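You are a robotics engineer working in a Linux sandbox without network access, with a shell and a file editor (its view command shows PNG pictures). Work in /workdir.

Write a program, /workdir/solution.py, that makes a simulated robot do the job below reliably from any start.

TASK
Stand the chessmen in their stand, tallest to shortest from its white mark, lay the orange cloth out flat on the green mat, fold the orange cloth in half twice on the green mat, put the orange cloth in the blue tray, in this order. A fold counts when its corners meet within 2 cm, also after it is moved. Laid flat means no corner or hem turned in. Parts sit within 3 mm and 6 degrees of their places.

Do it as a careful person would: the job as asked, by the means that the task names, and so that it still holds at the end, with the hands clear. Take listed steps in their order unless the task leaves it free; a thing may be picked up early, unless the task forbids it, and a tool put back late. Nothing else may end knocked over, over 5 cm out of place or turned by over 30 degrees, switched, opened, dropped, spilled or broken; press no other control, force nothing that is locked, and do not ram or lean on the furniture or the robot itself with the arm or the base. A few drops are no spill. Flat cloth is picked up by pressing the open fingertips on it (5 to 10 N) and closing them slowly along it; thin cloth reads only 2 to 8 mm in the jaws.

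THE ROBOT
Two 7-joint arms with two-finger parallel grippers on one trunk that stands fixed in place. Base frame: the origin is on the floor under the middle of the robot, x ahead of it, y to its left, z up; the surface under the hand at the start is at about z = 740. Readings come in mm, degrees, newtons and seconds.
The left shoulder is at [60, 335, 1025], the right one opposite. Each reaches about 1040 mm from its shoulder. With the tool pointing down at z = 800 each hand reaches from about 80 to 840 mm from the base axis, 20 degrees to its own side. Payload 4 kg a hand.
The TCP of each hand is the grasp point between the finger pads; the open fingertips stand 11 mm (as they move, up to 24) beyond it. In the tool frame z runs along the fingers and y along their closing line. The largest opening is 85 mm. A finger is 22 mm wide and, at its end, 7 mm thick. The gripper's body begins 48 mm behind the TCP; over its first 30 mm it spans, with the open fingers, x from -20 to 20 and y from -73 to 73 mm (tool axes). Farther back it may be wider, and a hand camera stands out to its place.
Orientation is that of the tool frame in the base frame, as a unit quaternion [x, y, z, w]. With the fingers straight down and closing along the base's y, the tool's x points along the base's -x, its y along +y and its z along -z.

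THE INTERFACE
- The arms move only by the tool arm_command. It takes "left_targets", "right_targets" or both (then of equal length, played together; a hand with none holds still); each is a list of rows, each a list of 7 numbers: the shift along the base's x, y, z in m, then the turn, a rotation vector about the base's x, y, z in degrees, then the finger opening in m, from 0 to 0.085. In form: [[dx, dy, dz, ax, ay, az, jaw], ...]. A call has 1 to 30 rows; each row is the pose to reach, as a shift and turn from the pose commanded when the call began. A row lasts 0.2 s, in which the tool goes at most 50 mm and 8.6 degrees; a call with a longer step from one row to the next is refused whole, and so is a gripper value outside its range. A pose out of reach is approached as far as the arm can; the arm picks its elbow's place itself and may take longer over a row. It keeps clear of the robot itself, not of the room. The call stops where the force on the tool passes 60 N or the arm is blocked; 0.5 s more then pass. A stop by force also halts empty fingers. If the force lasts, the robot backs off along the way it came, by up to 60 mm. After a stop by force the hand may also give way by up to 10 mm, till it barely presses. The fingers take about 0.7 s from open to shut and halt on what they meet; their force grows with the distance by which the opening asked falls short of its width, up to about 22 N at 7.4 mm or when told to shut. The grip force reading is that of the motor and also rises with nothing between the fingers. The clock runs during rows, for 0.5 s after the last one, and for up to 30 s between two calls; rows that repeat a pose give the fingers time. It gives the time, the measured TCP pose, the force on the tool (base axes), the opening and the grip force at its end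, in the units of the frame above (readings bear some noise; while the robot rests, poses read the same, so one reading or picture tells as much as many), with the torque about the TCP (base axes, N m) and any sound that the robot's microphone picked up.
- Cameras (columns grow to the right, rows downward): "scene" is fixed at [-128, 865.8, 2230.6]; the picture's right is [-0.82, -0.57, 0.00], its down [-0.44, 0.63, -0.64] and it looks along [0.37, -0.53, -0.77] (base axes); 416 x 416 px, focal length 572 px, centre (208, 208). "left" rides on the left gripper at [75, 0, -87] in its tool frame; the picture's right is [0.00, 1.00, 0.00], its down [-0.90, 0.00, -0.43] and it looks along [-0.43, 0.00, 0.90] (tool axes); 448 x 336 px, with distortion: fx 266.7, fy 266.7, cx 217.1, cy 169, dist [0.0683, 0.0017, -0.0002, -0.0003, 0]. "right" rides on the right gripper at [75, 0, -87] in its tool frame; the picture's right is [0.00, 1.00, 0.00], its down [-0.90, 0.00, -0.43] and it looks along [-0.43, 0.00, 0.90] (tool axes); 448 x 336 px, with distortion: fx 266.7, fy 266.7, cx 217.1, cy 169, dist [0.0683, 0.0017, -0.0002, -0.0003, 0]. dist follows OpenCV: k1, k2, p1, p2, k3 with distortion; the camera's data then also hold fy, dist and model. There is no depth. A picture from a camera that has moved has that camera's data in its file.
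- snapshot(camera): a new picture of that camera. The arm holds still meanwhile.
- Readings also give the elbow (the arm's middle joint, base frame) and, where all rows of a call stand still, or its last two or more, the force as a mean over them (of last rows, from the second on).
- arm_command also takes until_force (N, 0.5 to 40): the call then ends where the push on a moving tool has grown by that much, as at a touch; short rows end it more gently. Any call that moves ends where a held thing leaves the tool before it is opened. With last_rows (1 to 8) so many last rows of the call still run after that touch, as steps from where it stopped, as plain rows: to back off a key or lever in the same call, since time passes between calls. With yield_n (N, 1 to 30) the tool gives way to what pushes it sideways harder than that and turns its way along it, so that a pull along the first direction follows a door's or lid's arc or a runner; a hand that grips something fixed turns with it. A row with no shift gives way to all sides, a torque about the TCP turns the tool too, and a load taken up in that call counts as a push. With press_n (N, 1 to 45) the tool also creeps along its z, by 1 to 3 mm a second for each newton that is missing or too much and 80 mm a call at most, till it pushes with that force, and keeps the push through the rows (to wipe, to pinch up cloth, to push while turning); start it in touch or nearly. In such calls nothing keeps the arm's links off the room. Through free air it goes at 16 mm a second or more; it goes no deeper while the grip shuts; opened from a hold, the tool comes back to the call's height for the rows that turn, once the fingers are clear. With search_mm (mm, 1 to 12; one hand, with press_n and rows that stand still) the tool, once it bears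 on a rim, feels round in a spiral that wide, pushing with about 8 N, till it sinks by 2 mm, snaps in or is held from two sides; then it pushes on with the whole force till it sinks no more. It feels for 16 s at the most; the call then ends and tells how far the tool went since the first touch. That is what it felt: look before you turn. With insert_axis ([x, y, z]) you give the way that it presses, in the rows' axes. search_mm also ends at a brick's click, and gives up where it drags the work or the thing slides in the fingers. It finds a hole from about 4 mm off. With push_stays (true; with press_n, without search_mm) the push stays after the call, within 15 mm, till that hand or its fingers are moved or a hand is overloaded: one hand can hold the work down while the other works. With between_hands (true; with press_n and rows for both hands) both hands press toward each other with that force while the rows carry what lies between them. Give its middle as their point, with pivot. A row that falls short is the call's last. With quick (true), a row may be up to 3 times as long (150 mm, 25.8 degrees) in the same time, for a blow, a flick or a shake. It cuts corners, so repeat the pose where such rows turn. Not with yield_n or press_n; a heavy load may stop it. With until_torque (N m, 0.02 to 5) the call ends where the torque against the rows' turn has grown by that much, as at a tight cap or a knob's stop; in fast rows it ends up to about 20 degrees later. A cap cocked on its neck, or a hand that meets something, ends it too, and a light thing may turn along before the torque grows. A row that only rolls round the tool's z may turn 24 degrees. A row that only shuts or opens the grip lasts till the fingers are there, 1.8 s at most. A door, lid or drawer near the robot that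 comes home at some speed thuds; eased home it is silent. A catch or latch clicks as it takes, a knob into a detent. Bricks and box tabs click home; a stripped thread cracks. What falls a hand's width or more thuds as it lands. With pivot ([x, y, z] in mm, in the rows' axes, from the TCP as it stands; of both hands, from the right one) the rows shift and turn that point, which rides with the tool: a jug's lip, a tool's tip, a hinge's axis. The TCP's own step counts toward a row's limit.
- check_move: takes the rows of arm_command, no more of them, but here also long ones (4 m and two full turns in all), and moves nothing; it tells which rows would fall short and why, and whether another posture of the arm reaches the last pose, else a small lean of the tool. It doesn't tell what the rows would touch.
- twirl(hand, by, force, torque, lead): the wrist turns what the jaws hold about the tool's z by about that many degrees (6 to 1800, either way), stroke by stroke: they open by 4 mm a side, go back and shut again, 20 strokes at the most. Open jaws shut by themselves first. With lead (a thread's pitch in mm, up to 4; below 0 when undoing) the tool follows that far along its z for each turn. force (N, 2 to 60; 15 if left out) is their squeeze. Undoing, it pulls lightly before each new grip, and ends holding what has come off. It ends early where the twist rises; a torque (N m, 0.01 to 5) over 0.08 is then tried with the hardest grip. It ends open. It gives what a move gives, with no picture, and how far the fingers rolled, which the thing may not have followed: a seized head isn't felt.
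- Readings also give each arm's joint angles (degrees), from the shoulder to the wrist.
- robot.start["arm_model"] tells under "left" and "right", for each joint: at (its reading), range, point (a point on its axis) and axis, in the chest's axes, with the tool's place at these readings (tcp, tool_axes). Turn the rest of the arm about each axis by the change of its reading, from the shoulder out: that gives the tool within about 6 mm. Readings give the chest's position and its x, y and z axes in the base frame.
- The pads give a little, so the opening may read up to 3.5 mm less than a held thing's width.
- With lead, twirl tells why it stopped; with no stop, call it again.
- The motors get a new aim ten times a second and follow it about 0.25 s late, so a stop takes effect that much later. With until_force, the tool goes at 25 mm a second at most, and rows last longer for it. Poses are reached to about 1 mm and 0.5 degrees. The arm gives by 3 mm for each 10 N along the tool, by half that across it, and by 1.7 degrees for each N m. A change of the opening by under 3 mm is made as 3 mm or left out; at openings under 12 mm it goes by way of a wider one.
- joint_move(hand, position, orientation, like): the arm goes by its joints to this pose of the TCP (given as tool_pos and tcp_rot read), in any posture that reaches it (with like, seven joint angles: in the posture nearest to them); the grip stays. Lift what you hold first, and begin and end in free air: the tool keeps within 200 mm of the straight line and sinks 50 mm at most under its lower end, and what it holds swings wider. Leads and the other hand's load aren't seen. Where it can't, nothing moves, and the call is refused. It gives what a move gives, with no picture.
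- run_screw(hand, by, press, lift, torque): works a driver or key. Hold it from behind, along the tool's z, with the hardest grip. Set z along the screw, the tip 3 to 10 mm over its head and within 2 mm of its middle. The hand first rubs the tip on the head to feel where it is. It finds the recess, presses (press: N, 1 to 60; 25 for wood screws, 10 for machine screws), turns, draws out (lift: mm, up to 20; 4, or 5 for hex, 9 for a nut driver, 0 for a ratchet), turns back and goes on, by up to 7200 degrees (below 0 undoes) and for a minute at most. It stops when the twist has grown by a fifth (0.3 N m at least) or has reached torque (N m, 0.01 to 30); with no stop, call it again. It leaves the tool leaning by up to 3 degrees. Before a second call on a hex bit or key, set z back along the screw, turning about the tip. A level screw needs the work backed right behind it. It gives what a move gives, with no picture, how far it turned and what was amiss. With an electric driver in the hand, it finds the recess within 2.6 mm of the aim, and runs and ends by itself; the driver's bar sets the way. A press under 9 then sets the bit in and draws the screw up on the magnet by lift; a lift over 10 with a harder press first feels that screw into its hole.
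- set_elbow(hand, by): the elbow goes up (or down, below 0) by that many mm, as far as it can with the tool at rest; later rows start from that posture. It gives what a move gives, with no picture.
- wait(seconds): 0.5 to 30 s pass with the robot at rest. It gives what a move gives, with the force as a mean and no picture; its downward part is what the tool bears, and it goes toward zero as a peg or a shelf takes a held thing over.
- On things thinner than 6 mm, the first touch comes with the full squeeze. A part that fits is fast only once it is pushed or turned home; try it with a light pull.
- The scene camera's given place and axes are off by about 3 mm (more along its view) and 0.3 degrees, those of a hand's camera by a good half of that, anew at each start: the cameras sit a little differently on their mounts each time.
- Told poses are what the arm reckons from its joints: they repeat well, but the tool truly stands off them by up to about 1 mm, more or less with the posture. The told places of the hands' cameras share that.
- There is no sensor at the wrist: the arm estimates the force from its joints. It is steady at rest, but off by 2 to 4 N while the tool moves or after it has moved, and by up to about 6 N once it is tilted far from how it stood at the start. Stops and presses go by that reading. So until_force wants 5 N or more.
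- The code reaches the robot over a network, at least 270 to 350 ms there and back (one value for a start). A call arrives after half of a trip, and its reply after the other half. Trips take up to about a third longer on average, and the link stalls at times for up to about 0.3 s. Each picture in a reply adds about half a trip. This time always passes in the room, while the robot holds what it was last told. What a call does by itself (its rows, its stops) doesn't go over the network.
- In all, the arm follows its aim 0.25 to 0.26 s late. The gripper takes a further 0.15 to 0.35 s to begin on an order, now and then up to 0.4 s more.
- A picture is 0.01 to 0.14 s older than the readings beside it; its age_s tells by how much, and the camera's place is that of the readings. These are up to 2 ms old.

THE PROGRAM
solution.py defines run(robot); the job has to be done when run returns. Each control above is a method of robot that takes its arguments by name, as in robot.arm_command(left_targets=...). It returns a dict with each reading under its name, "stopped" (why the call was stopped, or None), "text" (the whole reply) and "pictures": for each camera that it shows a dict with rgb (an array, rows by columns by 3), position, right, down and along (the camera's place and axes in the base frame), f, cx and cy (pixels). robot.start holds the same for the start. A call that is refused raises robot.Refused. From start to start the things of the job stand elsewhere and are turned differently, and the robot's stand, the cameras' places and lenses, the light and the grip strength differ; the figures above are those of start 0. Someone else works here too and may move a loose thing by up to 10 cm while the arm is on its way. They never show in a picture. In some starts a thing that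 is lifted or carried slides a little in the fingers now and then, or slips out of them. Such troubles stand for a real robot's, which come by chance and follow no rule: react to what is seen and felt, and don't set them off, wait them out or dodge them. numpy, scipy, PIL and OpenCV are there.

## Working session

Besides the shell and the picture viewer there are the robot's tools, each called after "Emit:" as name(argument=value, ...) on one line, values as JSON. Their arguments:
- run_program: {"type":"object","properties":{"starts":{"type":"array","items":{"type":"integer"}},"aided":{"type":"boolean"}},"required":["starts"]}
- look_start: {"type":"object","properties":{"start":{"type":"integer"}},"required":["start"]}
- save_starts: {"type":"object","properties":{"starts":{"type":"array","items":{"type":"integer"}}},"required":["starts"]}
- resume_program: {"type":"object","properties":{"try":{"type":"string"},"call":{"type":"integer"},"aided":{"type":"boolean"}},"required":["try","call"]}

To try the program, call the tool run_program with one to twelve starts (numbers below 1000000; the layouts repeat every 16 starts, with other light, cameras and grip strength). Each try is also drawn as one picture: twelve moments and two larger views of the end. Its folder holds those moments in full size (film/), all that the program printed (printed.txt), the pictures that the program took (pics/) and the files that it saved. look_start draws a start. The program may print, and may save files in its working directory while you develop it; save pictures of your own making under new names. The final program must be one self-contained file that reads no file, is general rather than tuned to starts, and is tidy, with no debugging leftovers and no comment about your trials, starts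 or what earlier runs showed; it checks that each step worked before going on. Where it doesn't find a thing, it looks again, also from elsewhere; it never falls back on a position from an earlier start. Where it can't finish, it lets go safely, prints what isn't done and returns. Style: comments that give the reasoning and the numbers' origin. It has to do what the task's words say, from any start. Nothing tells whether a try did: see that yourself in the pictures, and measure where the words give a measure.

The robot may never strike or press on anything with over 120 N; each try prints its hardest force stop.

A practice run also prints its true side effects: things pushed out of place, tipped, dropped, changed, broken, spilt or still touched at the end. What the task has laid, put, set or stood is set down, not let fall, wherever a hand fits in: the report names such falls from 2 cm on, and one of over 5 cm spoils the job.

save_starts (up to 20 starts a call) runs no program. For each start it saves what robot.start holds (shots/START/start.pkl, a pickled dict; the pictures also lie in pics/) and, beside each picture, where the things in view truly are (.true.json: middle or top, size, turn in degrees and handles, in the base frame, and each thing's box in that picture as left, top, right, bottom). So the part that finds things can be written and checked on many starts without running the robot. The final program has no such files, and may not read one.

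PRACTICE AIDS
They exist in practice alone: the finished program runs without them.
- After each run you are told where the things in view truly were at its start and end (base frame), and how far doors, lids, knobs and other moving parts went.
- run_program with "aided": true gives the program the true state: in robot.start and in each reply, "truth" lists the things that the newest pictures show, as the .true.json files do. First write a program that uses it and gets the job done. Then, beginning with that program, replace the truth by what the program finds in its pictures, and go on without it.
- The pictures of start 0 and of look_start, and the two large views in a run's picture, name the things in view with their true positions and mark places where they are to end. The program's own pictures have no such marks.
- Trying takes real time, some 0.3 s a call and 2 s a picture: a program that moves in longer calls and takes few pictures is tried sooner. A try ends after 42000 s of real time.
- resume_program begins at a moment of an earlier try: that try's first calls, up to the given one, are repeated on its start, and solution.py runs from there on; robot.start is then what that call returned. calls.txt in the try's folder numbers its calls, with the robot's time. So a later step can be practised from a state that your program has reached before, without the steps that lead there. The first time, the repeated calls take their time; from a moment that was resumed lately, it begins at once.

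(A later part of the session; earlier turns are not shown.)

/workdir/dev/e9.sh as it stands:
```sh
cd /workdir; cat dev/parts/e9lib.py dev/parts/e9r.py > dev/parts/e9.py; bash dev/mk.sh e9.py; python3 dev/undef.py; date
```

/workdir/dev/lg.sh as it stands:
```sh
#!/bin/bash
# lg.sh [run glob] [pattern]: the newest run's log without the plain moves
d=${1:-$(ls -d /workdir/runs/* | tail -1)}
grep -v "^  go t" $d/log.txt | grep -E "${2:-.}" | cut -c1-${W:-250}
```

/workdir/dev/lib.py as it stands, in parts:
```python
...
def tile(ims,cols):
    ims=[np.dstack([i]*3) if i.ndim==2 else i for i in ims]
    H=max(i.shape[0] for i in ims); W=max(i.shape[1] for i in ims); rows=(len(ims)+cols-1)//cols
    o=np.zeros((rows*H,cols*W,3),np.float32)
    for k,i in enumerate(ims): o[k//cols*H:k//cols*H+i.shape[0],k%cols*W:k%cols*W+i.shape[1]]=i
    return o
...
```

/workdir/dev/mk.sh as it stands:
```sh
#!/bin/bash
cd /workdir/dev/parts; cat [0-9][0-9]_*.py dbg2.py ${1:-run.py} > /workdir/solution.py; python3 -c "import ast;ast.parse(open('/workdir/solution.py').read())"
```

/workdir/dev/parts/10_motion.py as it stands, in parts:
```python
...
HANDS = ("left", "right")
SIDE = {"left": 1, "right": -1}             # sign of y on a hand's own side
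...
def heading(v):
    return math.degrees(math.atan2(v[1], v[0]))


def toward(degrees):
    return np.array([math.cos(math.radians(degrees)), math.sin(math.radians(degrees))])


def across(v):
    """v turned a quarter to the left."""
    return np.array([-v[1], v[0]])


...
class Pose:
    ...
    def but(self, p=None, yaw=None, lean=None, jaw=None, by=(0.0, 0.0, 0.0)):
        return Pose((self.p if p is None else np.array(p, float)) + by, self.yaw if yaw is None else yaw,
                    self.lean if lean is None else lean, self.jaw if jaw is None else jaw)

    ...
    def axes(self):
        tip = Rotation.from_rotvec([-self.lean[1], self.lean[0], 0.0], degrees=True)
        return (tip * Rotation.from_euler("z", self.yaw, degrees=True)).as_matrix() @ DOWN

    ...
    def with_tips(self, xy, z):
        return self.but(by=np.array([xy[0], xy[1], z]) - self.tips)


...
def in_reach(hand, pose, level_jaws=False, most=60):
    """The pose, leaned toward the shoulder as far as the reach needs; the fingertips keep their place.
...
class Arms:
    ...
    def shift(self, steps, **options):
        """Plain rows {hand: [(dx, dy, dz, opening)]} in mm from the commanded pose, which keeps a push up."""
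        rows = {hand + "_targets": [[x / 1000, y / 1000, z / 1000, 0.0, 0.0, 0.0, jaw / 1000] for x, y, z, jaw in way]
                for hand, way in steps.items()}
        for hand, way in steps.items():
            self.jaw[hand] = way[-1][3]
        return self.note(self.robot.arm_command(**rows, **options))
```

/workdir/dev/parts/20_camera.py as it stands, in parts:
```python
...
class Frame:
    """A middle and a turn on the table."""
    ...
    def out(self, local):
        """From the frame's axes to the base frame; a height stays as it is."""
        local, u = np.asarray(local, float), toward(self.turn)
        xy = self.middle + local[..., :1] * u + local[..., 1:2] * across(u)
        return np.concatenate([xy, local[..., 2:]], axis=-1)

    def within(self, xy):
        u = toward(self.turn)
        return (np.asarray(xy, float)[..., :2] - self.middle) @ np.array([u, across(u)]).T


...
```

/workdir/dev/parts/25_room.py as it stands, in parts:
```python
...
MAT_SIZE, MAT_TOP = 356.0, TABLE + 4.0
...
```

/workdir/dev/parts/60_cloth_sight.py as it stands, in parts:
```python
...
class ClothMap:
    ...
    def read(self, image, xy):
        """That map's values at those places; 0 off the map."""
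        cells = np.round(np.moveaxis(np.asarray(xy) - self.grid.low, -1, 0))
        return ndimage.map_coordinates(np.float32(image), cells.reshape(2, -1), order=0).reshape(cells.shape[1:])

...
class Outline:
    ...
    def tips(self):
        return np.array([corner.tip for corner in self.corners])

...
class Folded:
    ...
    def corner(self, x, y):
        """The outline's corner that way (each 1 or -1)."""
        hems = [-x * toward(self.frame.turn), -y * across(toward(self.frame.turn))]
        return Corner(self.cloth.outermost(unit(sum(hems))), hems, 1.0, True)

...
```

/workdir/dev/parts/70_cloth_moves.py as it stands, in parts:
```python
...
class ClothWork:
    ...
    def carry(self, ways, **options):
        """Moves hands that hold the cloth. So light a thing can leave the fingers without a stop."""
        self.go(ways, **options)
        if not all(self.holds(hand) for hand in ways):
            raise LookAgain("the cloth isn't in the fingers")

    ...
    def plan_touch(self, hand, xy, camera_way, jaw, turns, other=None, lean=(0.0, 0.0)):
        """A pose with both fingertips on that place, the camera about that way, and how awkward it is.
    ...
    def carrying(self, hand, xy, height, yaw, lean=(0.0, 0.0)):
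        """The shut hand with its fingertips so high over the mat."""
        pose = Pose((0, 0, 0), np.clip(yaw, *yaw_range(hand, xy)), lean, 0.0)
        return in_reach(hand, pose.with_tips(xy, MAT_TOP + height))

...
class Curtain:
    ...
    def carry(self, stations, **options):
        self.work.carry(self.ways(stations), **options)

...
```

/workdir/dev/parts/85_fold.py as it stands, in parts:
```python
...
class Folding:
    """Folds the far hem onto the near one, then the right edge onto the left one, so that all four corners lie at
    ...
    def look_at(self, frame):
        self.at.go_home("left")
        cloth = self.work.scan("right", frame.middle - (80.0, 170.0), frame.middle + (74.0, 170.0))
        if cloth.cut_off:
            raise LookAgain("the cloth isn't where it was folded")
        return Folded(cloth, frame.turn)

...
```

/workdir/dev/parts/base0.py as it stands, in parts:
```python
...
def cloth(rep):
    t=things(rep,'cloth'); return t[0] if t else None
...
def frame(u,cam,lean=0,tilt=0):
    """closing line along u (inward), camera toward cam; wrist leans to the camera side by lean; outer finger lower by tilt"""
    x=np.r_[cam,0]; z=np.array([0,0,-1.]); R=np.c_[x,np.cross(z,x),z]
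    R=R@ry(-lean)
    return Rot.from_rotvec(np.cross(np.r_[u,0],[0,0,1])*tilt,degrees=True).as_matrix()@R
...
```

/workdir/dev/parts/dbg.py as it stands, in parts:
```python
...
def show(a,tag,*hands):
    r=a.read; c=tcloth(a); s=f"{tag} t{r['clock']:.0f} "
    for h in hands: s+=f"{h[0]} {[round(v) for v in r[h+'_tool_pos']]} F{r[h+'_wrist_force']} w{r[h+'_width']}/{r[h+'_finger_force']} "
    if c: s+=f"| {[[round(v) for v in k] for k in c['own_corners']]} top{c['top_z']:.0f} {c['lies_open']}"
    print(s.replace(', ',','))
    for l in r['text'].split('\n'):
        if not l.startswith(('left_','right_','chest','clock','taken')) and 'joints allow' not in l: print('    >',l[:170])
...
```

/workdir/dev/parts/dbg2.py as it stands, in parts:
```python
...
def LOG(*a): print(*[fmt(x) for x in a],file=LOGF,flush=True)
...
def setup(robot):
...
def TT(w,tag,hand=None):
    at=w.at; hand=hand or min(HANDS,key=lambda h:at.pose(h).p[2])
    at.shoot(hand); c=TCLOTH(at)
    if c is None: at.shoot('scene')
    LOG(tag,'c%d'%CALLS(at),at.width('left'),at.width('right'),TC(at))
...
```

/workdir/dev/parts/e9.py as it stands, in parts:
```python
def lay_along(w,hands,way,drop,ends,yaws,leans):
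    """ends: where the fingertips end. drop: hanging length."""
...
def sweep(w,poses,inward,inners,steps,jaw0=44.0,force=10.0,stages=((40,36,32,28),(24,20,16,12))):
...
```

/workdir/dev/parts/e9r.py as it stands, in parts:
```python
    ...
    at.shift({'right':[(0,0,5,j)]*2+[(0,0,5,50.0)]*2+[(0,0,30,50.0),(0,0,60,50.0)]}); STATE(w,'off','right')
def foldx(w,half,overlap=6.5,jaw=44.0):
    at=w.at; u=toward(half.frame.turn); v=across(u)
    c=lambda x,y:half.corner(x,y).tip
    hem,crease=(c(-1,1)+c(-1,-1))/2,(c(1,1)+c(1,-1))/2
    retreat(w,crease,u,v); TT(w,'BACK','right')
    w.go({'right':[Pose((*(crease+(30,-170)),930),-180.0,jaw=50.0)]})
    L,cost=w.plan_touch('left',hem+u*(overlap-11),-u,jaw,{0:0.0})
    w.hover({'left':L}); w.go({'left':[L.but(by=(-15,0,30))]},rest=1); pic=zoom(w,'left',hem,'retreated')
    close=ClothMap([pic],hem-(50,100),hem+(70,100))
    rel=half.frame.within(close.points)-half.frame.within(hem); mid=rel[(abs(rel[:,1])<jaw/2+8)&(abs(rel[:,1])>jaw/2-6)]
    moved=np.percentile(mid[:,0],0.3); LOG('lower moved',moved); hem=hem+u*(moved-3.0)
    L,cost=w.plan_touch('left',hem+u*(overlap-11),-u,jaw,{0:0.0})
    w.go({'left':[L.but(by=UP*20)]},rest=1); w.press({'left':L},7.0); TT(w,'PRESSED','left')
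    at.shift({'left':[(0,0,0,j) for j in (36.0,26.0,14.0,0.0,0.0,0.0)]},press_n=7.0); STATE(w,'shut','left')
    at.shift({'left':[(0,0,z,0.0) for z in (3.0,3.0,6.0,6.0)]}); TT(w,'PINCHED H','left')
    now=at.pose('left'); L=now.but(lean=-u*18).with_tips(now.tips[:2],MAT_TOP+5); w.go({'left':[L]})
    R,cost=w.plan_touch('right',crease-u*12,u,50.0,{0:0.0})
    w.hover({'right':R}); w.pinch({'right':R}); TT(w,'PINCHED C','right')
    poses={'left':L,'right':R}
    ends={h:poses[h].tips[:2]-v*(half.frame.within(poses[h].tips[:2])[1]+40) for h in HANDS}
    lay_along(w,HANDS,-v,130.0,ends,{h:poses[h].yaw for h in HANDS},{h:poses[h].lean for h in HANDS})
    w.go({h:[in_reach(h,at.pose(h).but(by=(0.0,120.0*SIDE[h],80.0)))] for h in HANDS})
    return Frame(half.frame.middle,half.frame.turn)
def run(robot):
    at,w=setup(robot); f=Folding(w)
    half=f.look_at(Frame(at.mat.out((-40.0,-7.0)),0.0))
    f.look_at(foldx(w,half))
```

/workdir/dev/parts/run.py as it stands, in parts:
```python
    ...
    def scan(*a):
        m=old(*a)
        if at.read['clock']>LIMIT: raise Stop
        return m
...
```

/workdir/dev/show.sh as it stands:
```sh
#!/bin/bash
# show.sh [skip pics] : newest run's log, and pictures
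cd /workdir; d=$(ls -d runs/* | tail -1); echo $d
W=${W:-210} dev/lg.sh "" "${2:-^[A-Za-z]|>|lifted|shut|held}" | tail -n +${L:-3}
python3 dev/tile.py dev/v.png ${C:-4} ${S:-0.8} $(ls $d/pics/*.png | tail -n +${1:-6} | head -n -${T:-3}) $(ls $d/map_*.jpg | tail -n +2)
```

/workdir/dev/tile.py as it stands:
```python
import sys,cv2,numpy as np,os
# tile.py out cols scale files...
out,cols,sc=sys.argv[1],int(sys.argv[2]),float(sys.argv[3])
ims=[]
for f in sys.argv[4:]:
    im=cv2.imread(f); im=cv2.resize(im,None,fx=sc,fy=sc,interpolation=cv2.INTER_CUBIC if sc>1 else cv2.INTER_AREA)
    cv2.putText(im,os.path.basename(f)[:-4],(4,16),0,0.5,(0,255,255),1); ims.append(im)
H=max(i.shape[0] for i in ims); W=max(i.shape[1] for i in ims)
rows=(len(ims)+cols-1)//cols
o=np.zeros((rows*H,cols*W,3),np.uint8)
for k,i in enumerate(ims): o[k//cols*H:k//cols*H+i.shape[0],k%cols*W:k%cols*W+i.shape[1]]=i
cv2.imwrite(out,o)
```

View /workdir/dev/v.png

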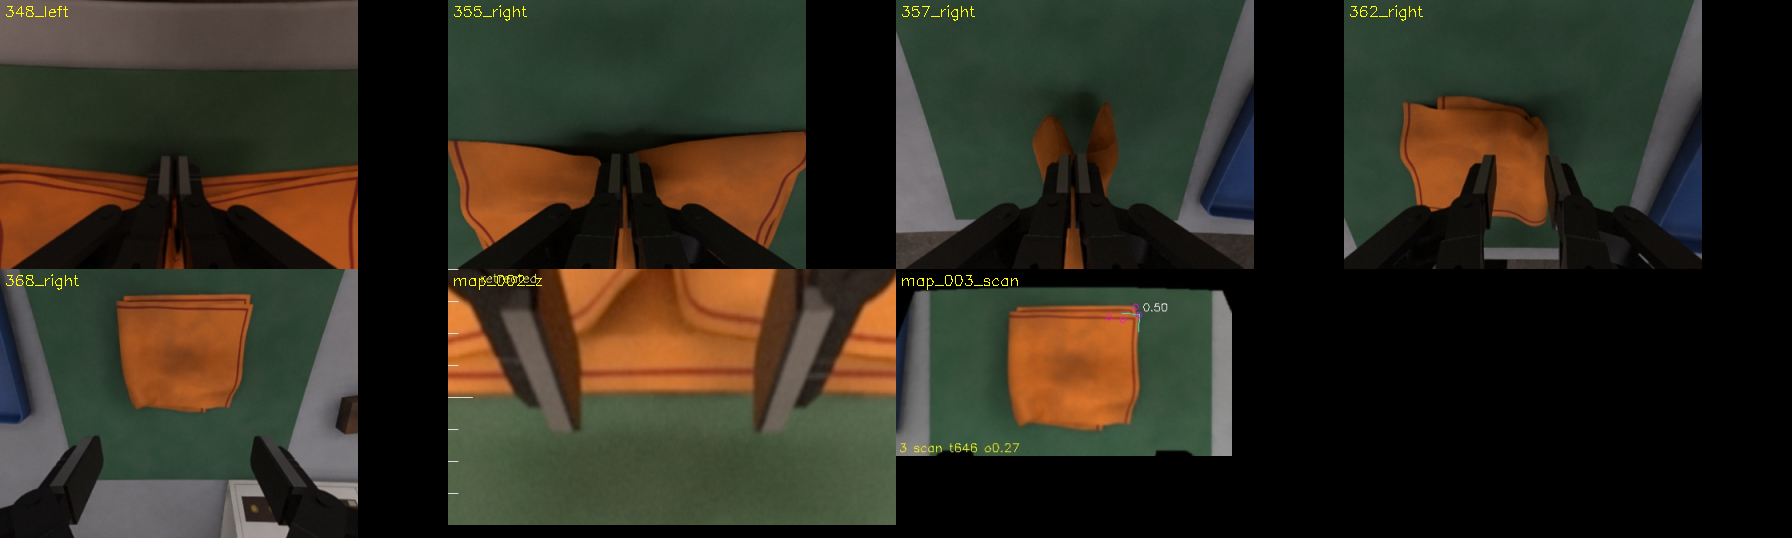

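```bash
cd /workdir; python3 - <<'EOF'
s=open('dev/parts/e9r.py').read()
s=s.replace("def foldx(","""def lay2(w,way,ends,poses,tip=45.0):
    at=w.at
    def pose(h,back,z,l): return in_reach(h,poses[h].but(lean=poses[h].lean+way*l,jaw=0.0).with_tips(ends[h]-way*back,MAT_TOP+z))
    w.carry({h:[in_reach(h,at.pose(h).with_tips(at.pose(h).tips[:2],MAT_TOP+150))] for h in HANDS},step=25.0,rest=1); TT(w,'UP','right')
    w.carry({h:[pose(h,200,138,0)] for h in HANDS},step=20.0,rest=3)
    w.carry({h:[pose(h,*a) for a in ((150,120,5),(100,90,20),(60,52,35),(30,26,tip),(0,12,tip))] for h in HANDS},step=20.0,rest=1); TT(w,'DOWN','right')
    ax={h:-at.pose(h).axes[:,2] for h in HANDS}
    at.shift({h:[(0,0,0,20.0)]*3+[(*ax[h]*d,20.0) for d in (10,25,40,70)] for h in HANDS}); TT(w,'LET GO','right')
def foldx(""")
s=s.replace("[1]+40) for h in HANDS}","[1]+20) for h in HANDS}")
s=s.replace("    lay_along(w,HANDS,-v,130.0,ends,{h:poses[h].yaw for h in HANDS},{h:poses[h].lean for h in HANDS})","    lay2(w,-v,ends,poses)")
s=s.replace("at.pose(h).but(by=(0.0,120.0*SIDE[h],80.0))","at.pose(h).but(lean=poses[h].lean,by=(0.0,120.0*SIDE[h],120.0))")
s=s.replace("return Frame(half.frame.middle,half.frame.turn)","return Frame(half.frame.out((0,30)),half.frame.turn)")
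open('dev/parts/e9r.py','w').write(s)
EOF
bash dev/e9.sh
```

```text
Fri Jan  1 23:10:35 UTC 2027
```

Emit:
resume_program(try="063_start58", call=276, aided=true)

```text
start 58: the program ran to its end; ended at 648 s after 43 calls; force stops 0; side effects: none; picture: runs/081_start58/film.png
truly, at the start (base frame, mm): walnut display stand middle [637.0, 287.0, 750.0], turned -81.0 degrees; brass king middle [475.0, 137.0, 780.0], turned -68.0 degrees; brass queen middle [476.0, 380.0, 775.0], turned 122.0 degrees; brass bishop middle [550.0, 230.0, 770.0], turned -24.0 degrees; brass rook middle [550.0, 143.0, 765.0], turned 138.0 degrees; brass pawn middle [481.0, 196.0, 761.0], turned 138.0 degrees; brass pawn middle [460.0, 331.0, 761.0], turned -12.0 degrees; orange cloth middle [835.0, -335.0, 758.0], its own corners [[755.0, -291.0, 749.0], [752.0, -386.0, 751.0], [935.0, -331.0, 741.0], [875.0, -206.0, 741.0]], 35% lying open; green mat top [612.0, -80.0, 744.0], turned 90.0 degrees; blue tray top [556.0, -390.0, 744.0], turned 85.0 degrees; blue tray middle [556.0, -390.0, 752.0], turned -95.0 degrees
truly, at the end (base frame, mm): walnut display stand middle [637.0, 288.0, 750.0], turned -82.0 degrees; brass king middle [622.0, 392.0, 792.0], turned -52.0 degrees; brass queen middle [628.0, 350.0, 787.0], turned 142.0 degrees; brass bishop middle [634.0, 309.0, 782.0], turned -4.0 degrees; brass rook middle [640.0, 267.0, 777.0], turned 157.0 degrees; brass pawn middle [646.0, 226.0, 773.0], turned 155.0 degrees; brass pawn middle [652.0, 184.0, 773.0], turned 4.0 degrees; orange cloth middle [573.0, -60.0, 750.0], its own corners [[512.0, 16.0, 747.0], [503.0, 18.0, 749.0], [511.0, 14.0, 753.0], [512.0, 11.0, 745.0]], 27% lying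 open; green mat top [612.0, -80.0, 744.0], turned 90.0 degrees; blue tray top [556.0, -390.0, 744.0], turned 85.0 degrees; blue tray middle [556.0, -390.0, 752.0], turned -95.0 degrees; chessmen leaflet middle [886.0, 220.0, 873.0], turned -90.0 degrees
```

```bash
cd /workdir; T=0 L=8 dev/show.sh 9
```

```text
runs/081_start58
PINCHED H c603 1.90 49.60 [[[489 -216 747] [485 37 745] [489 32 747] [493 -203 757]] top 781.00 max 253.03 pairs 13.60]
  lifted t617 r [632 -88 794] y-180 l0 F [1.3 1.8 1.9] w2.4
PINCHED C c617 1.90 2.40 [[[498 -217 747] [491 39 745] [496 35 747] [505 -207 757]] top 795.00 max 256.10 pairs 12.21]
UP c620 1.90 2.40 [[[503 -114 779] [489 -73 778] [500 -67 777] [512 -120 782]] top 925.00 max 54.34 pairs 12.53 [[3 -47 2] [-11 -6 1] [0 0 0] [12 -53 5]]]
DOWN c628 1.90 2.40 [[[512 16 747] [502 18 747] [511 14 751] [512 11 745]] top 784.00 max 12.21 pairs 9.85 [[0 5 2] [-10 7 2] [-1 3 6] [0 0 0]]]
LET GO c631 19.90 20.40 [[[512 16 747] [503 18 749] [511 14 753] [512 11 745]] top 770.00 max 11.40 pairs 8.94 [[0 5 2] [-9 7 4] [-1 3 8] [0 0 0]]]
MAP 3 scan t647 open 0.26 [[[511 15] 0.50  e1] [[505 17] 0.30 F e3]] | [[[512 16 747] [503 18 749] [511 14 753] [512 11 745]] 770.00 0.27]
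```

View /workdir/dev/v.png

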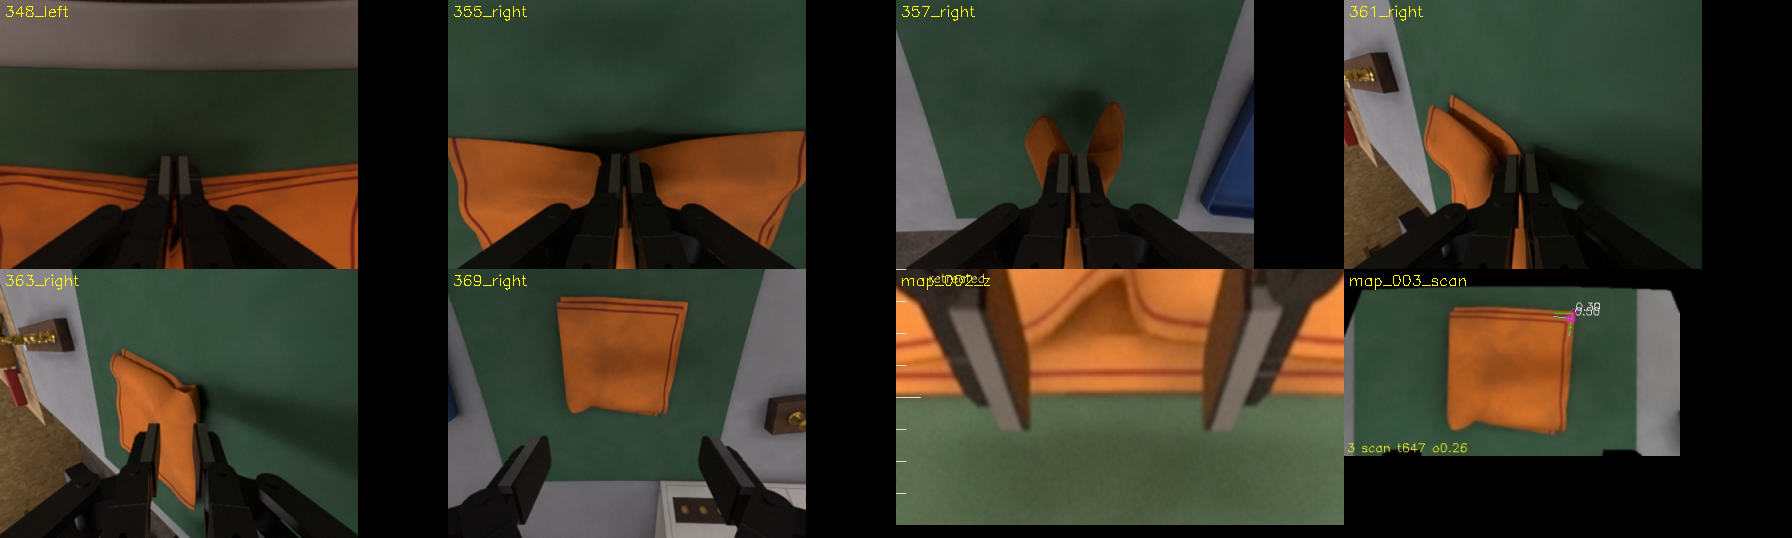

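```bash
cd /workdir; cp dev/parts/e9r.py dev/parts/e9x.py; python3 - <<'EOF'
s=open('dev/parts/e9r.py').read()
s=s[:s.index("def run(")]+"""def pack2(w,f,packet,gather=40.0,tip=30.0):
    at=w.at; tray=w.tray; u=toward(packet.frame.turn); v=across(u)
    rel=packet.frame.within(packet.cloth.points); crease=packet.frame.out((0.0,np.percentile(rel[abs(rel[:,0])<12,1],0.5)))
    pose,cost=w.plan_touch('right',crease+v*(gather-24),-u,48.0,{0:0.0}); LOG('crease',crease,cost,pose.yaw)
    sweep(w,{'right':pose},v,{'right':crease+v*gather},{'right':2.5},jaw0=48.0,stages=((44,40,36,32,28),(24,20,16,12))); TT(w,'PINCHED3','right')
    yaw=pose.yaw+tray.turn-packet.frame.turn; way=-across(toward(tray.turn))
    w.carry({'right':[w.carrying('right',tray.out((0.0,y)),z,yaw,way*tip) for y,z in ((190.0,42.0),(130,46),(60.0,44.0))]},step=20.0); TT(w,'OVER3','right')
    w.carry({'right':[w.carrying('right',tray.out((0.0,y)),z,yaw,way*tip) for y,z in ((0.0,38.0),(-32.0,24.0),(-46.0,14.0))]},step=15.0,rest=1); TT(w,'DOWN3','right')
    ax=-at.pose('right').axes[:,2]
    at.shift({'right':[(0,0,0,24.0)]*3+[(*ax*d,24.0) for d in (10,25,40,70)]}); TT(w,'LET GO3','right')
    p=f.look_at(tray); LOG('IN TRAY',tray.within(p.cloth.points).min(axis=0),tray.within(p.cloth.points).max(axis=0))
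def run(robot):
    at,w=setup(robot); f=Folding(w)
    half=f.look_at(Frame(at.mat.out((-40.0,-7.0)),0.0))
    pack2(w,f,f.look_at(foldx(w,half)))
"""
open('dev/parts/e9r.py','w').write(s)
EOF
bash dev/e9.sh
```

```text
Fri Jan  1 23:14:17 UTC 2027
```

Emit:
resume_program(try="063_start58", call=276, aided=true)

```text
start 58: the program ran to its end; ended at 693 s after 65 calls; force stops 0; side effects: none; picture: runs/082_start58/film.png
truly, at the start (base frame, mm): walnut display stand middle [637.0, 287.0, 750.0], turned -81.0 degrees; brass king middle [475.0, 137.0, 780.0], turned -68.0 degrees; brass queen middle [476.0, 380.0, 775.0], turned 122.0 degrees; brass bishop middle [550.0, 230.0, 770.0], turned -24.0 degrees; brass rook middle [550.0, 143.0, 765.0], turned 138.0 degrees; brass pawn middle [481.0, 196.0, 761.0], turned 138.0 degrees; brass pawn middle [460.0, 331.0, 761.0], turned -12.0 degrees; orange cloth middle [835.0, -335.0, 758.0], its own corners [[755.0, -291.0, 749.0], [752.0, -386.0, 751.0], [935.0, -331.0, 741.0], [875.0, -206.0, 741.0]], 35% lying open; green mat top [612.0, -80.0, 744.0], turned 90.0 degrees; blue tray top [556.0, -390.0, 744.0], turned 85.0 degrees; blue tray middle [556.0, -390.0, 752.0], turned -95.0 degrees
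truly, at the end (base frame, mm): walnut display stand middle [637.0, 288.0, 750.0], turned -82.0 degrees; brass king middle [622.0, 392.0, 792.0], turned -52.0 degrees; brass queen middle [628.0, 350.0, 787.0], turned 142.0 degrees; brass bishop middle [634.0, 309.0, 782.0], turned -4.0 degrees; brass rook middle [640.0, 267.0, 777.0], turned 157.0 degrees; brass pawn middle [646.0, 226.0, 773.0], turned 155.0 degrees; brass pawn middle [652.0, 184.0, 773.0], turned 4.0 degrees; orange cloth middle [559.0, -384.0, 748.0], its own corners [[505.0, -298.0, 746.0], [512.0, -295.0, 751.0], [490.0, -326.0, 748.0], [503.0, -302.0, 745.0]], 27% lying open; green mat top [612.0, -80.0, 744.0], turned 90.0 degrees; blue tray top [556.0, -390.0, 744.0], turned 85.0 degrees; blue tray middle [556.0, -390.0, 752.0], turned -95.0 degrees
```

```bash
cd /workdir; T=0 L=10 dev/show.sh 14
```

```text
runs/082_start58
PINCHED C c625 1.90 6.50 [[[497 -218 748] [491 38 745] [494 32 747] [501 -205 758]] top 794.00 max 256.07 pairs 13.60]
UP c628 1.90 6.50 [[[484 -105 778] [487 -71 780] [487 -69 780] [491 -116 782]] top 926.00 max 47.17 pairs 13.04 [[0 0 0] [3 34 2] [3 36 2] [7 -11 4]]]
DOWN c636 1.90 6.00 [[[484 8 746] [488 14 746] [492 15 748] [485 1 745]] top 784.00 max 15.65 pairs 7.07 [[-1 7 1] [3 13 1] [7 14 3] [0 0 0]]]
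LET GO c639 19.90 19.90 [[[484 8 746] [488 15 747] [491 14 749] [486 1 745]] top 764.00 max 14.14 pairs 7.28 [[-2 7 1] [2 14 2] [5 13 4] [0 0 0]]]
MAP 3 scan t656 open 0.26 [[[491 14] 0.50  e0]] | [[[484 8 746] [488 15 747] [491 14 749] [486 1 745]] 764.00 0.27]
crease [569.1 -130.8] 0.00 3.75
PRESSED right w 48.80 lean [0.3 -2.7] inner [566.3 -90.4 2.6] outer [569.3 -139. 0.2] F [-3.1 -2.1 9.5] T [0.34 -0.23 0.09]
None
STAGE right w 28.30 lean [0.2 -4. ] inner [566.4 -90.9 2.4] outer [568.2 -119.1 0.5] F [-3.1 -0.2 8.9] T [-0.05 -0.14 -0.02]
None
STAGE right w 14.40 lean [-0.1 -5.9] inner [569.3 -93.1 2.2] outer [570.1 -107.4 0.8] F [1.2 -4.4 10. ] T [0.00 0.10 -0.06]
SHUT right w 3.10 lean [-0.1 -6. ] inner [569.5 -98.4 1.8] outer [569.7 -101.5 1.5] F [0.8 -3.8 8.9] T [0.00 -0.19 -0.09]
  lifted t677 r [566 -83 792] y4 l6 F [-1.1 -0.7 -1.1] w3.1
PINCHED3 c677 19.90 3.10 [[[480 18 746] [485 26 748] [486 14 750] [482 10 745]] top 802.00 max 16.28 pairs 9.43 [[-2 8 1] [3 16 3] [4 4 5] [0 0 0]]]
OVER3 c681 19.90 3.10 [[[503 -204 746] [510 -200 749] [491 -231 752] [503 -211 745]] top 817.00 max 36.36 pairs 23.32 [[0 7 1] [7 11 4] [-12 -20 7] [0 0 0]]]
DOWN3 c685 19.90 3.10 [[[505 -298 746] [512 -295 751] [490 -326 747] [503 -302 745]] top 792.00 max 38.01 pairs 27.29 [[2 4 1] [9 7 6] [-13 -24 2] [0 0 0]]]
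LET GO3 c689 19.90 24.00 [[[505 -298 746] [512 -295 751] [490 -326 748] [503 -302 745]] top 768.00 max 38.01 pairs 27.29 [[2 4 1] [9 7 6] [-13 -24 3] [0 0 0]]]
MAP 4 scan t693 open 0.26 [[[513 -292] 0.99 F e3] [[489 -325] 0.50  e2] [[491 -325] 0.37  e2] [[501 -335] 0.19  e14]] | [[[505 -298 746] [512 -295 751] [490 -326 748] [503 -302 745]] 768.00 0.27]
IN TRAY [-73. -73.6] [82.4 91.4]
```

View /workdir/dev/v.png

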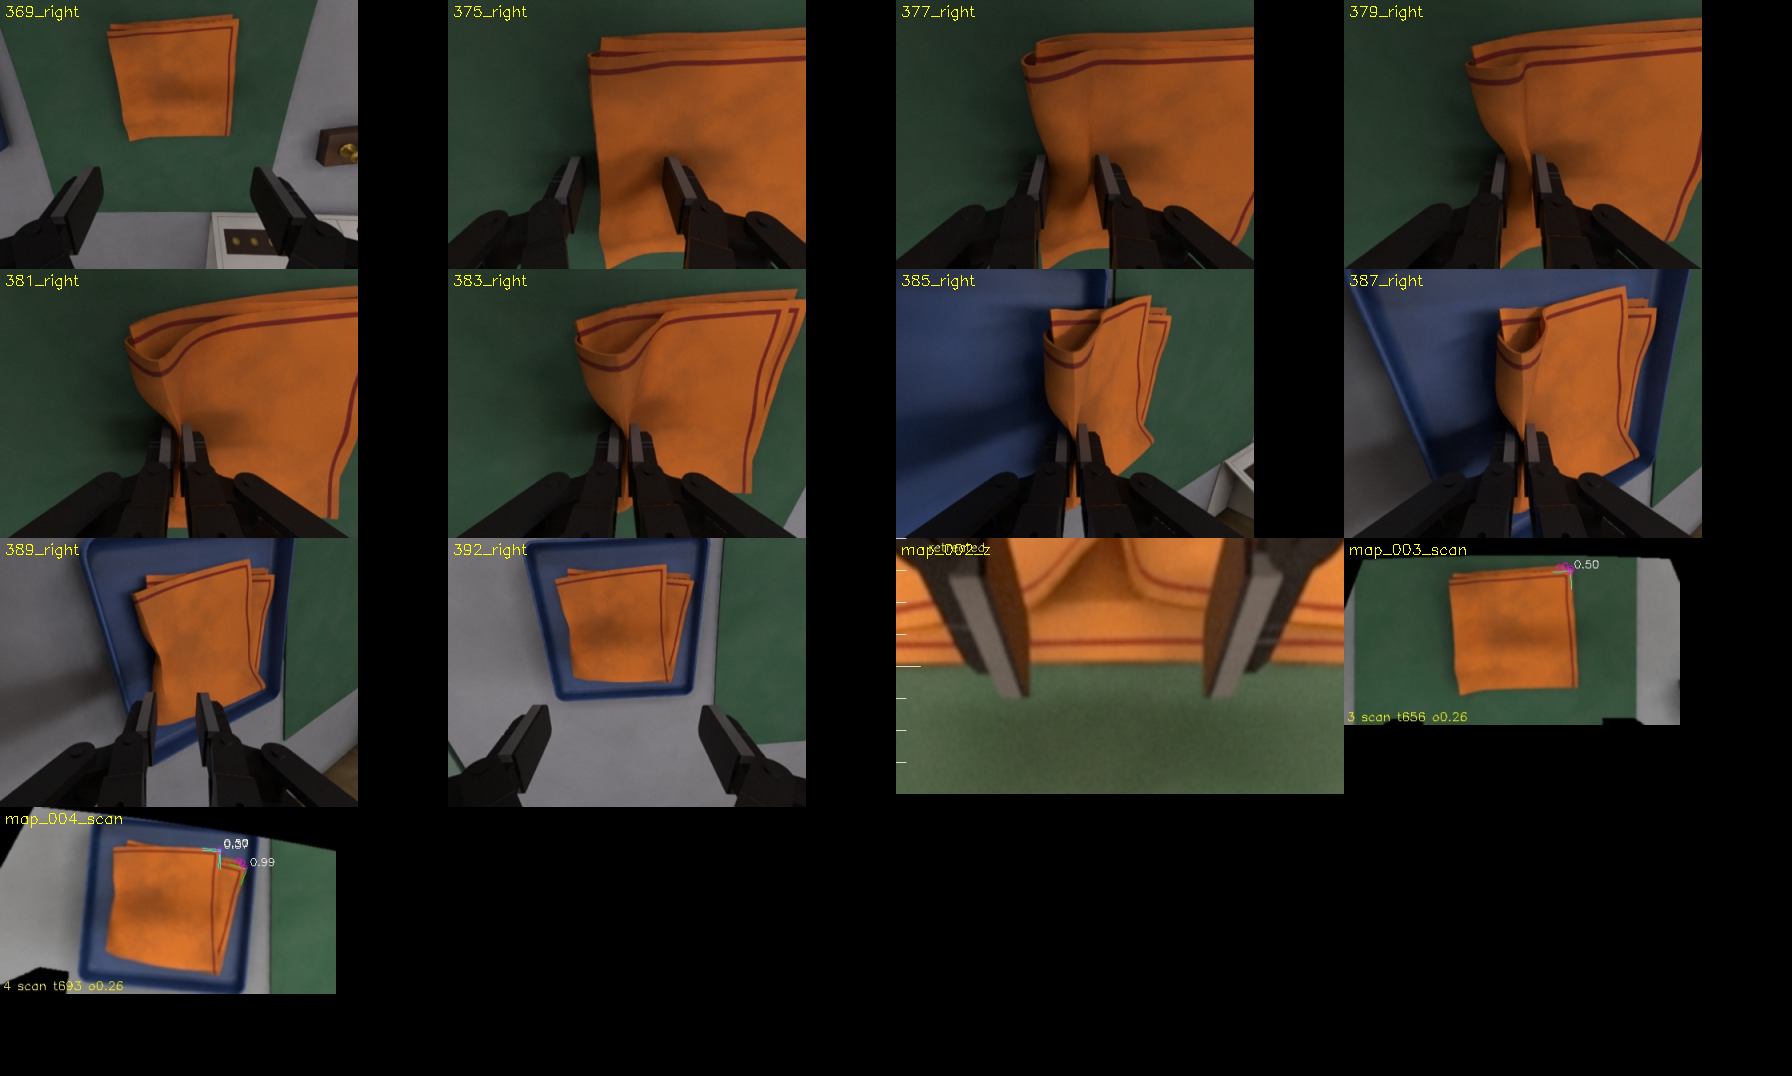

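```bash
cd /workdir; python3 - <<'EOF'
s=open('dev/parts/e9r.py').read()
s=s[:s.index("def pack2(")]+"""def pack2(w,f,packet,gather=40.0,tip=30.0):
    at=w.at; tray=w.tray; C=packet.corner(1,-1); d=C.inward
    pose,cost=w.plan_touch('right',C.tip+d*(gather-25),-across(d),50.0,{0:0.0}); LOG('C',C.tip,cost,pose.yaw)
    sweep(w,{'right':pose},d,{'right':C.tip+d*gather},{'right':3.5},jaw0=50.0,stages=((46,42,38,34,30),(26,22,18,14))); TT(w,'PINCHED3','right')
    now=at.pose('right'); h0=heading(-d); h1=tray.turn-135.0
    end=tray.middle+toward(h1)*(104-gather); mid=end-toward(h1)*250
    def st(xy,z,h,l): return w.carrying('right',xy,z,pose.yaw+h-h0,toward(h)*l)
    w.carry({'right':[st(now.tips[:2]-d*20,60,h0,tip),st(mid-toward(h1)*30+toward(h1+90)*-30,70,h0-20,tip),st(mid,70,h1+20,tip),st(mid+toward(h1)*80,60,h1,tip)]},step=20.0); TT(w,'OVER3','right')
    w.carry({'right':[st(end-toward(h1)*b,z,h1,tip) for b,z in ((80,50),(30,34),(0,14))]},step=15.0,rest=1); TT(w,'DOWN3','right')
    ax=-at.pose('right').axes[:,2]
    at.shift({'right':[(0,0,0,24.0)]*3+[(*ax*d,24.0) for d in (10,25,40,70)]}); TT(w,'LET GO3','right')
    p=f.look_at(tray); LOG('IN TRAY',tray.within(p.cloth.points).min(axis=0),tray.within(p.cloth.points).max(axis=0))
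"""+s[s.index("def run("):]
open('dev/parts/e9r.py','w').write(s)
EOF
bash dev/e9.sh
cat > dev/show.sh <<'EOF'
#!/bin/bash
# show.sh [first pic] : newest run's log, and pictures
cd /workdir; d=$(ls -d runs/* | tail -1); echo $d
W=${W:-210} dev/lg.sh "" "${2:-^[A-Za-z]|>|lifted|shut|held}" | grep -v "^None" | tail -n +${L:-3}
python3 dev/tile.py dev/v.png ${C:-4} ${S:-0.7} $(ls $d/pics/*.png | tail -n +${1:-6} | head -n -${T:-0}) $(ls $d/map_*scan.jpg | tail -n ${M:-0})
EOF
```

```text
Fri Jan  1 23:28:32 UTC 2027
```

Emit:
resume_program(try="063_start58", call=276, aided=true)

```text
start 58: the program crashed; ended at 698 s after 67 calls; force stops 0; side effects: none; picture: runs/083_start58/film.png
truly, at the start (base frame, mm): walnut display stand middle [637.0, 287.0, 750.0], turned -81.0 degrees; brass king middle [475.0, 137.0, 780.0], turned -68.0 degrees; brass queen middle [476.0, 380.0, 775.0], turned 122.0 degrees; brass bishop middle [550.0, 230.0, 770.0], turned -24.0 degrees; brass rook middle [550.0, 143.0, 765.0], turned 138.0 degrees; brass pawn middle [481.0, 196.0, 761.0], turned 138.0 degrees; brass pawn middle [460.0, 331.0, 761.0], turned -12.0 degrees; orange cloth middle [835.0, -335.0, 758.0], its own corners [[755.0, -291.0, 749.0], [752.0, -386.0, 751.0], [935.0, -331.0, 741.0], [875.0, -206.0, 741.0]], 35% lying open; green mat top [612.0, -80.0, 744.0], turned 90.0 degrees; blue tray top [556.0, -390.0, 744.0], turned 85.0 degrees; blue tray middle [556.0, -390.0, 752.0], turned -95.0 degrees
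truly, at the end (base frame, mm): walnut display stand middle [637.0, 288.0, 750.0], turned -82.0 degrees; brass king middle [622.0, 392.0, 792.0], turned -52.0 degrees; brass queen middle [628.0, 350.0, 787.0], turned 142.0 degrees; brass bishop middle [634.0, 309.0, 782.0], turned -4.0 degrees; brass rook middle [640.0, 267.0, 777.0], turned 157.0 degrees; brass pawn middle [646.0, 226.0, 773.0], turned 155.0 degrees; brass pawn middle [652.0, 184.0, 773.0], turned 4.0 degrees; orange cloth middle [547.0, -357.0, 752.0], its own corners [[600.0, -287.0, 778.0], [604.0, -286.0, 782.0], [601.0, -291.0, 779.0], [587.0, -282.0, 780.0]], 26% lying open; green mat top [612.0, -80.0, 744.0], turned 90.0 degrees; blue tray top [556.0, -390.0, 744.0], turned 85.0 degrees; blue tray middle [556.0, -390.0, 752.0], turned -95.0 degrees
Traceback (most recent call last):
  File "solution.py", line 2206, in run
    pack2(w,f,f.look_at(foldx(w,half)))
    ~~~~~^^^^^^^^^^^^^^^^^^^^^^^^^^^^^^
  File "solution.py", line 2202, in pack2
    p=f.look_at(tray); LOG('IN TRAY',tray.within(p.cloth.points).min(axis=0),tray.within(p.cloth.points).max(axis=0))
  File "solution.py", line 1788, in look_at
    raise LookAgain("the cloth isn't where it was folded")
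<run_path>.LookAgain: the cloth isn't where it was folded
```

```bash
cd /workdir; C=5 L=10 dev/show.sh 14
```

```text
runs/083_start58
PINCHED C c618 1.90 2.40 [[[500 -218 747] [488 38 745] [492 32 747] [507 -206 757]] top 795.00 max 256.28 pairs 13.89]
UP c620 1.90 2.40 [[[506 -103 776] [495 -73 777] [498 -70 778] [517 -109 780]] top 924.00 max 43.38 pairs 12.53 [[0 0 0] [-11 30 1] [-8 33 2] [11 -6 4]]]
DOWN c629 1.90 2.40 [[[505 11 746] [497 17 747] [507 10 751] [512 3 745]] top 783.00 max 20.52 pairs 10.00 [[-7 8 1] [-15 14 2] [-5 7 6] [0 0 0]]]
LET GO c632 19.90 20.40 [[[505 11 746] [497 17 746] [506 11 752] [512 3 745]] top 780.00 max 20.52 pairs 10.00 [[-7 8 1] [-15 14 1] [-6 8 7] [0 0 0]]]
MAP 3 scan t648 open 0.26 [[[506 12] 0.50  e1] [[500 17] 0.48 F e3] [[506 15] 0.17  e4]] | [[[505 11 746] [497 17 746] [506 11 752] [512 3 745]] 780.00 0.25]
C [639. -123.1] 0.00 -135.00
PRESSED right w 50.90 lean [2.2 -2.3] inner [610.3 -94.5 3.1] outer [646.3 -130.4 0.3] F [-2.1 -1. 9.4] T [0.01 -0.13 0.06]
STAGE right w 30.40 lean [3.3 -3.7] inner [613.5 -96.1 3.3] outer [634.9 -117.5 0.7] F [0.1 -2.5 8.8] T [-0.17 -0.20 0.08]
STAGE right w 15.10 lean [3.8 -4.3] inner [613. -95.7 2.7] outer [623.6 -106.3 1.3] F [0.5 -2.4 9.3] T [0.02 -0.30 -0.05]
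SHUT right w 4.80 lean [4.1 -4.8] inner [616.2 -98.1 4.5] outer [619.6 -101.5 3.9] F [-0.1 -2.3 10.9] T [0.21 -0.29 0.00]
  lifted t672 r [605 -89 794] y-135 l6 F [0.7 -1. 0.8] w2.9
PINCHED3 c672 19.90 2.90 [[[504 18 745] [498 24 746] [501 19 748] [512 6 745]] top 788.00 max 22.80 pairs 14.42 [[0 0 0] [-6 6 1] [-3 1 3] [8 -12 0]]]
OVER3 c680 19.90 2.90 [[[682 -168 745] [687 -161 746] [687 -166 749] [671 -168 745]] top 816.00 max 17.46 pairs 11.00 [[0 0 0] [5 7 1] [5 2 4] [-11 0 0]]]
DOWN3 c684 19.90 2.90 [[[600 -286 778] [604 -286 782] [601 -292 779] [587 -282 780]] top 782.00 max 17.46 pairs 13.60 [[0 0 0] [4 0 4] [1 -6 1] [-13 4 2]]]
LET GO3 c687 19.90 23.60 [[[600 -287 778] [604 -286 782] [601 -291 779] [587 -282 780]] top 782.00 max 17.46 pairs 13.93 [[0 0 0] [4 1 4] [1 -4 1] [-13 5 2]]]
MAP 4 scan t697 open 0.25 [[[612 -284] 0.74  e8]] | [[[600 -287 778] [604 -286 782] [601 -291 779] [587 -282 780]] 782.00 0.26]
```

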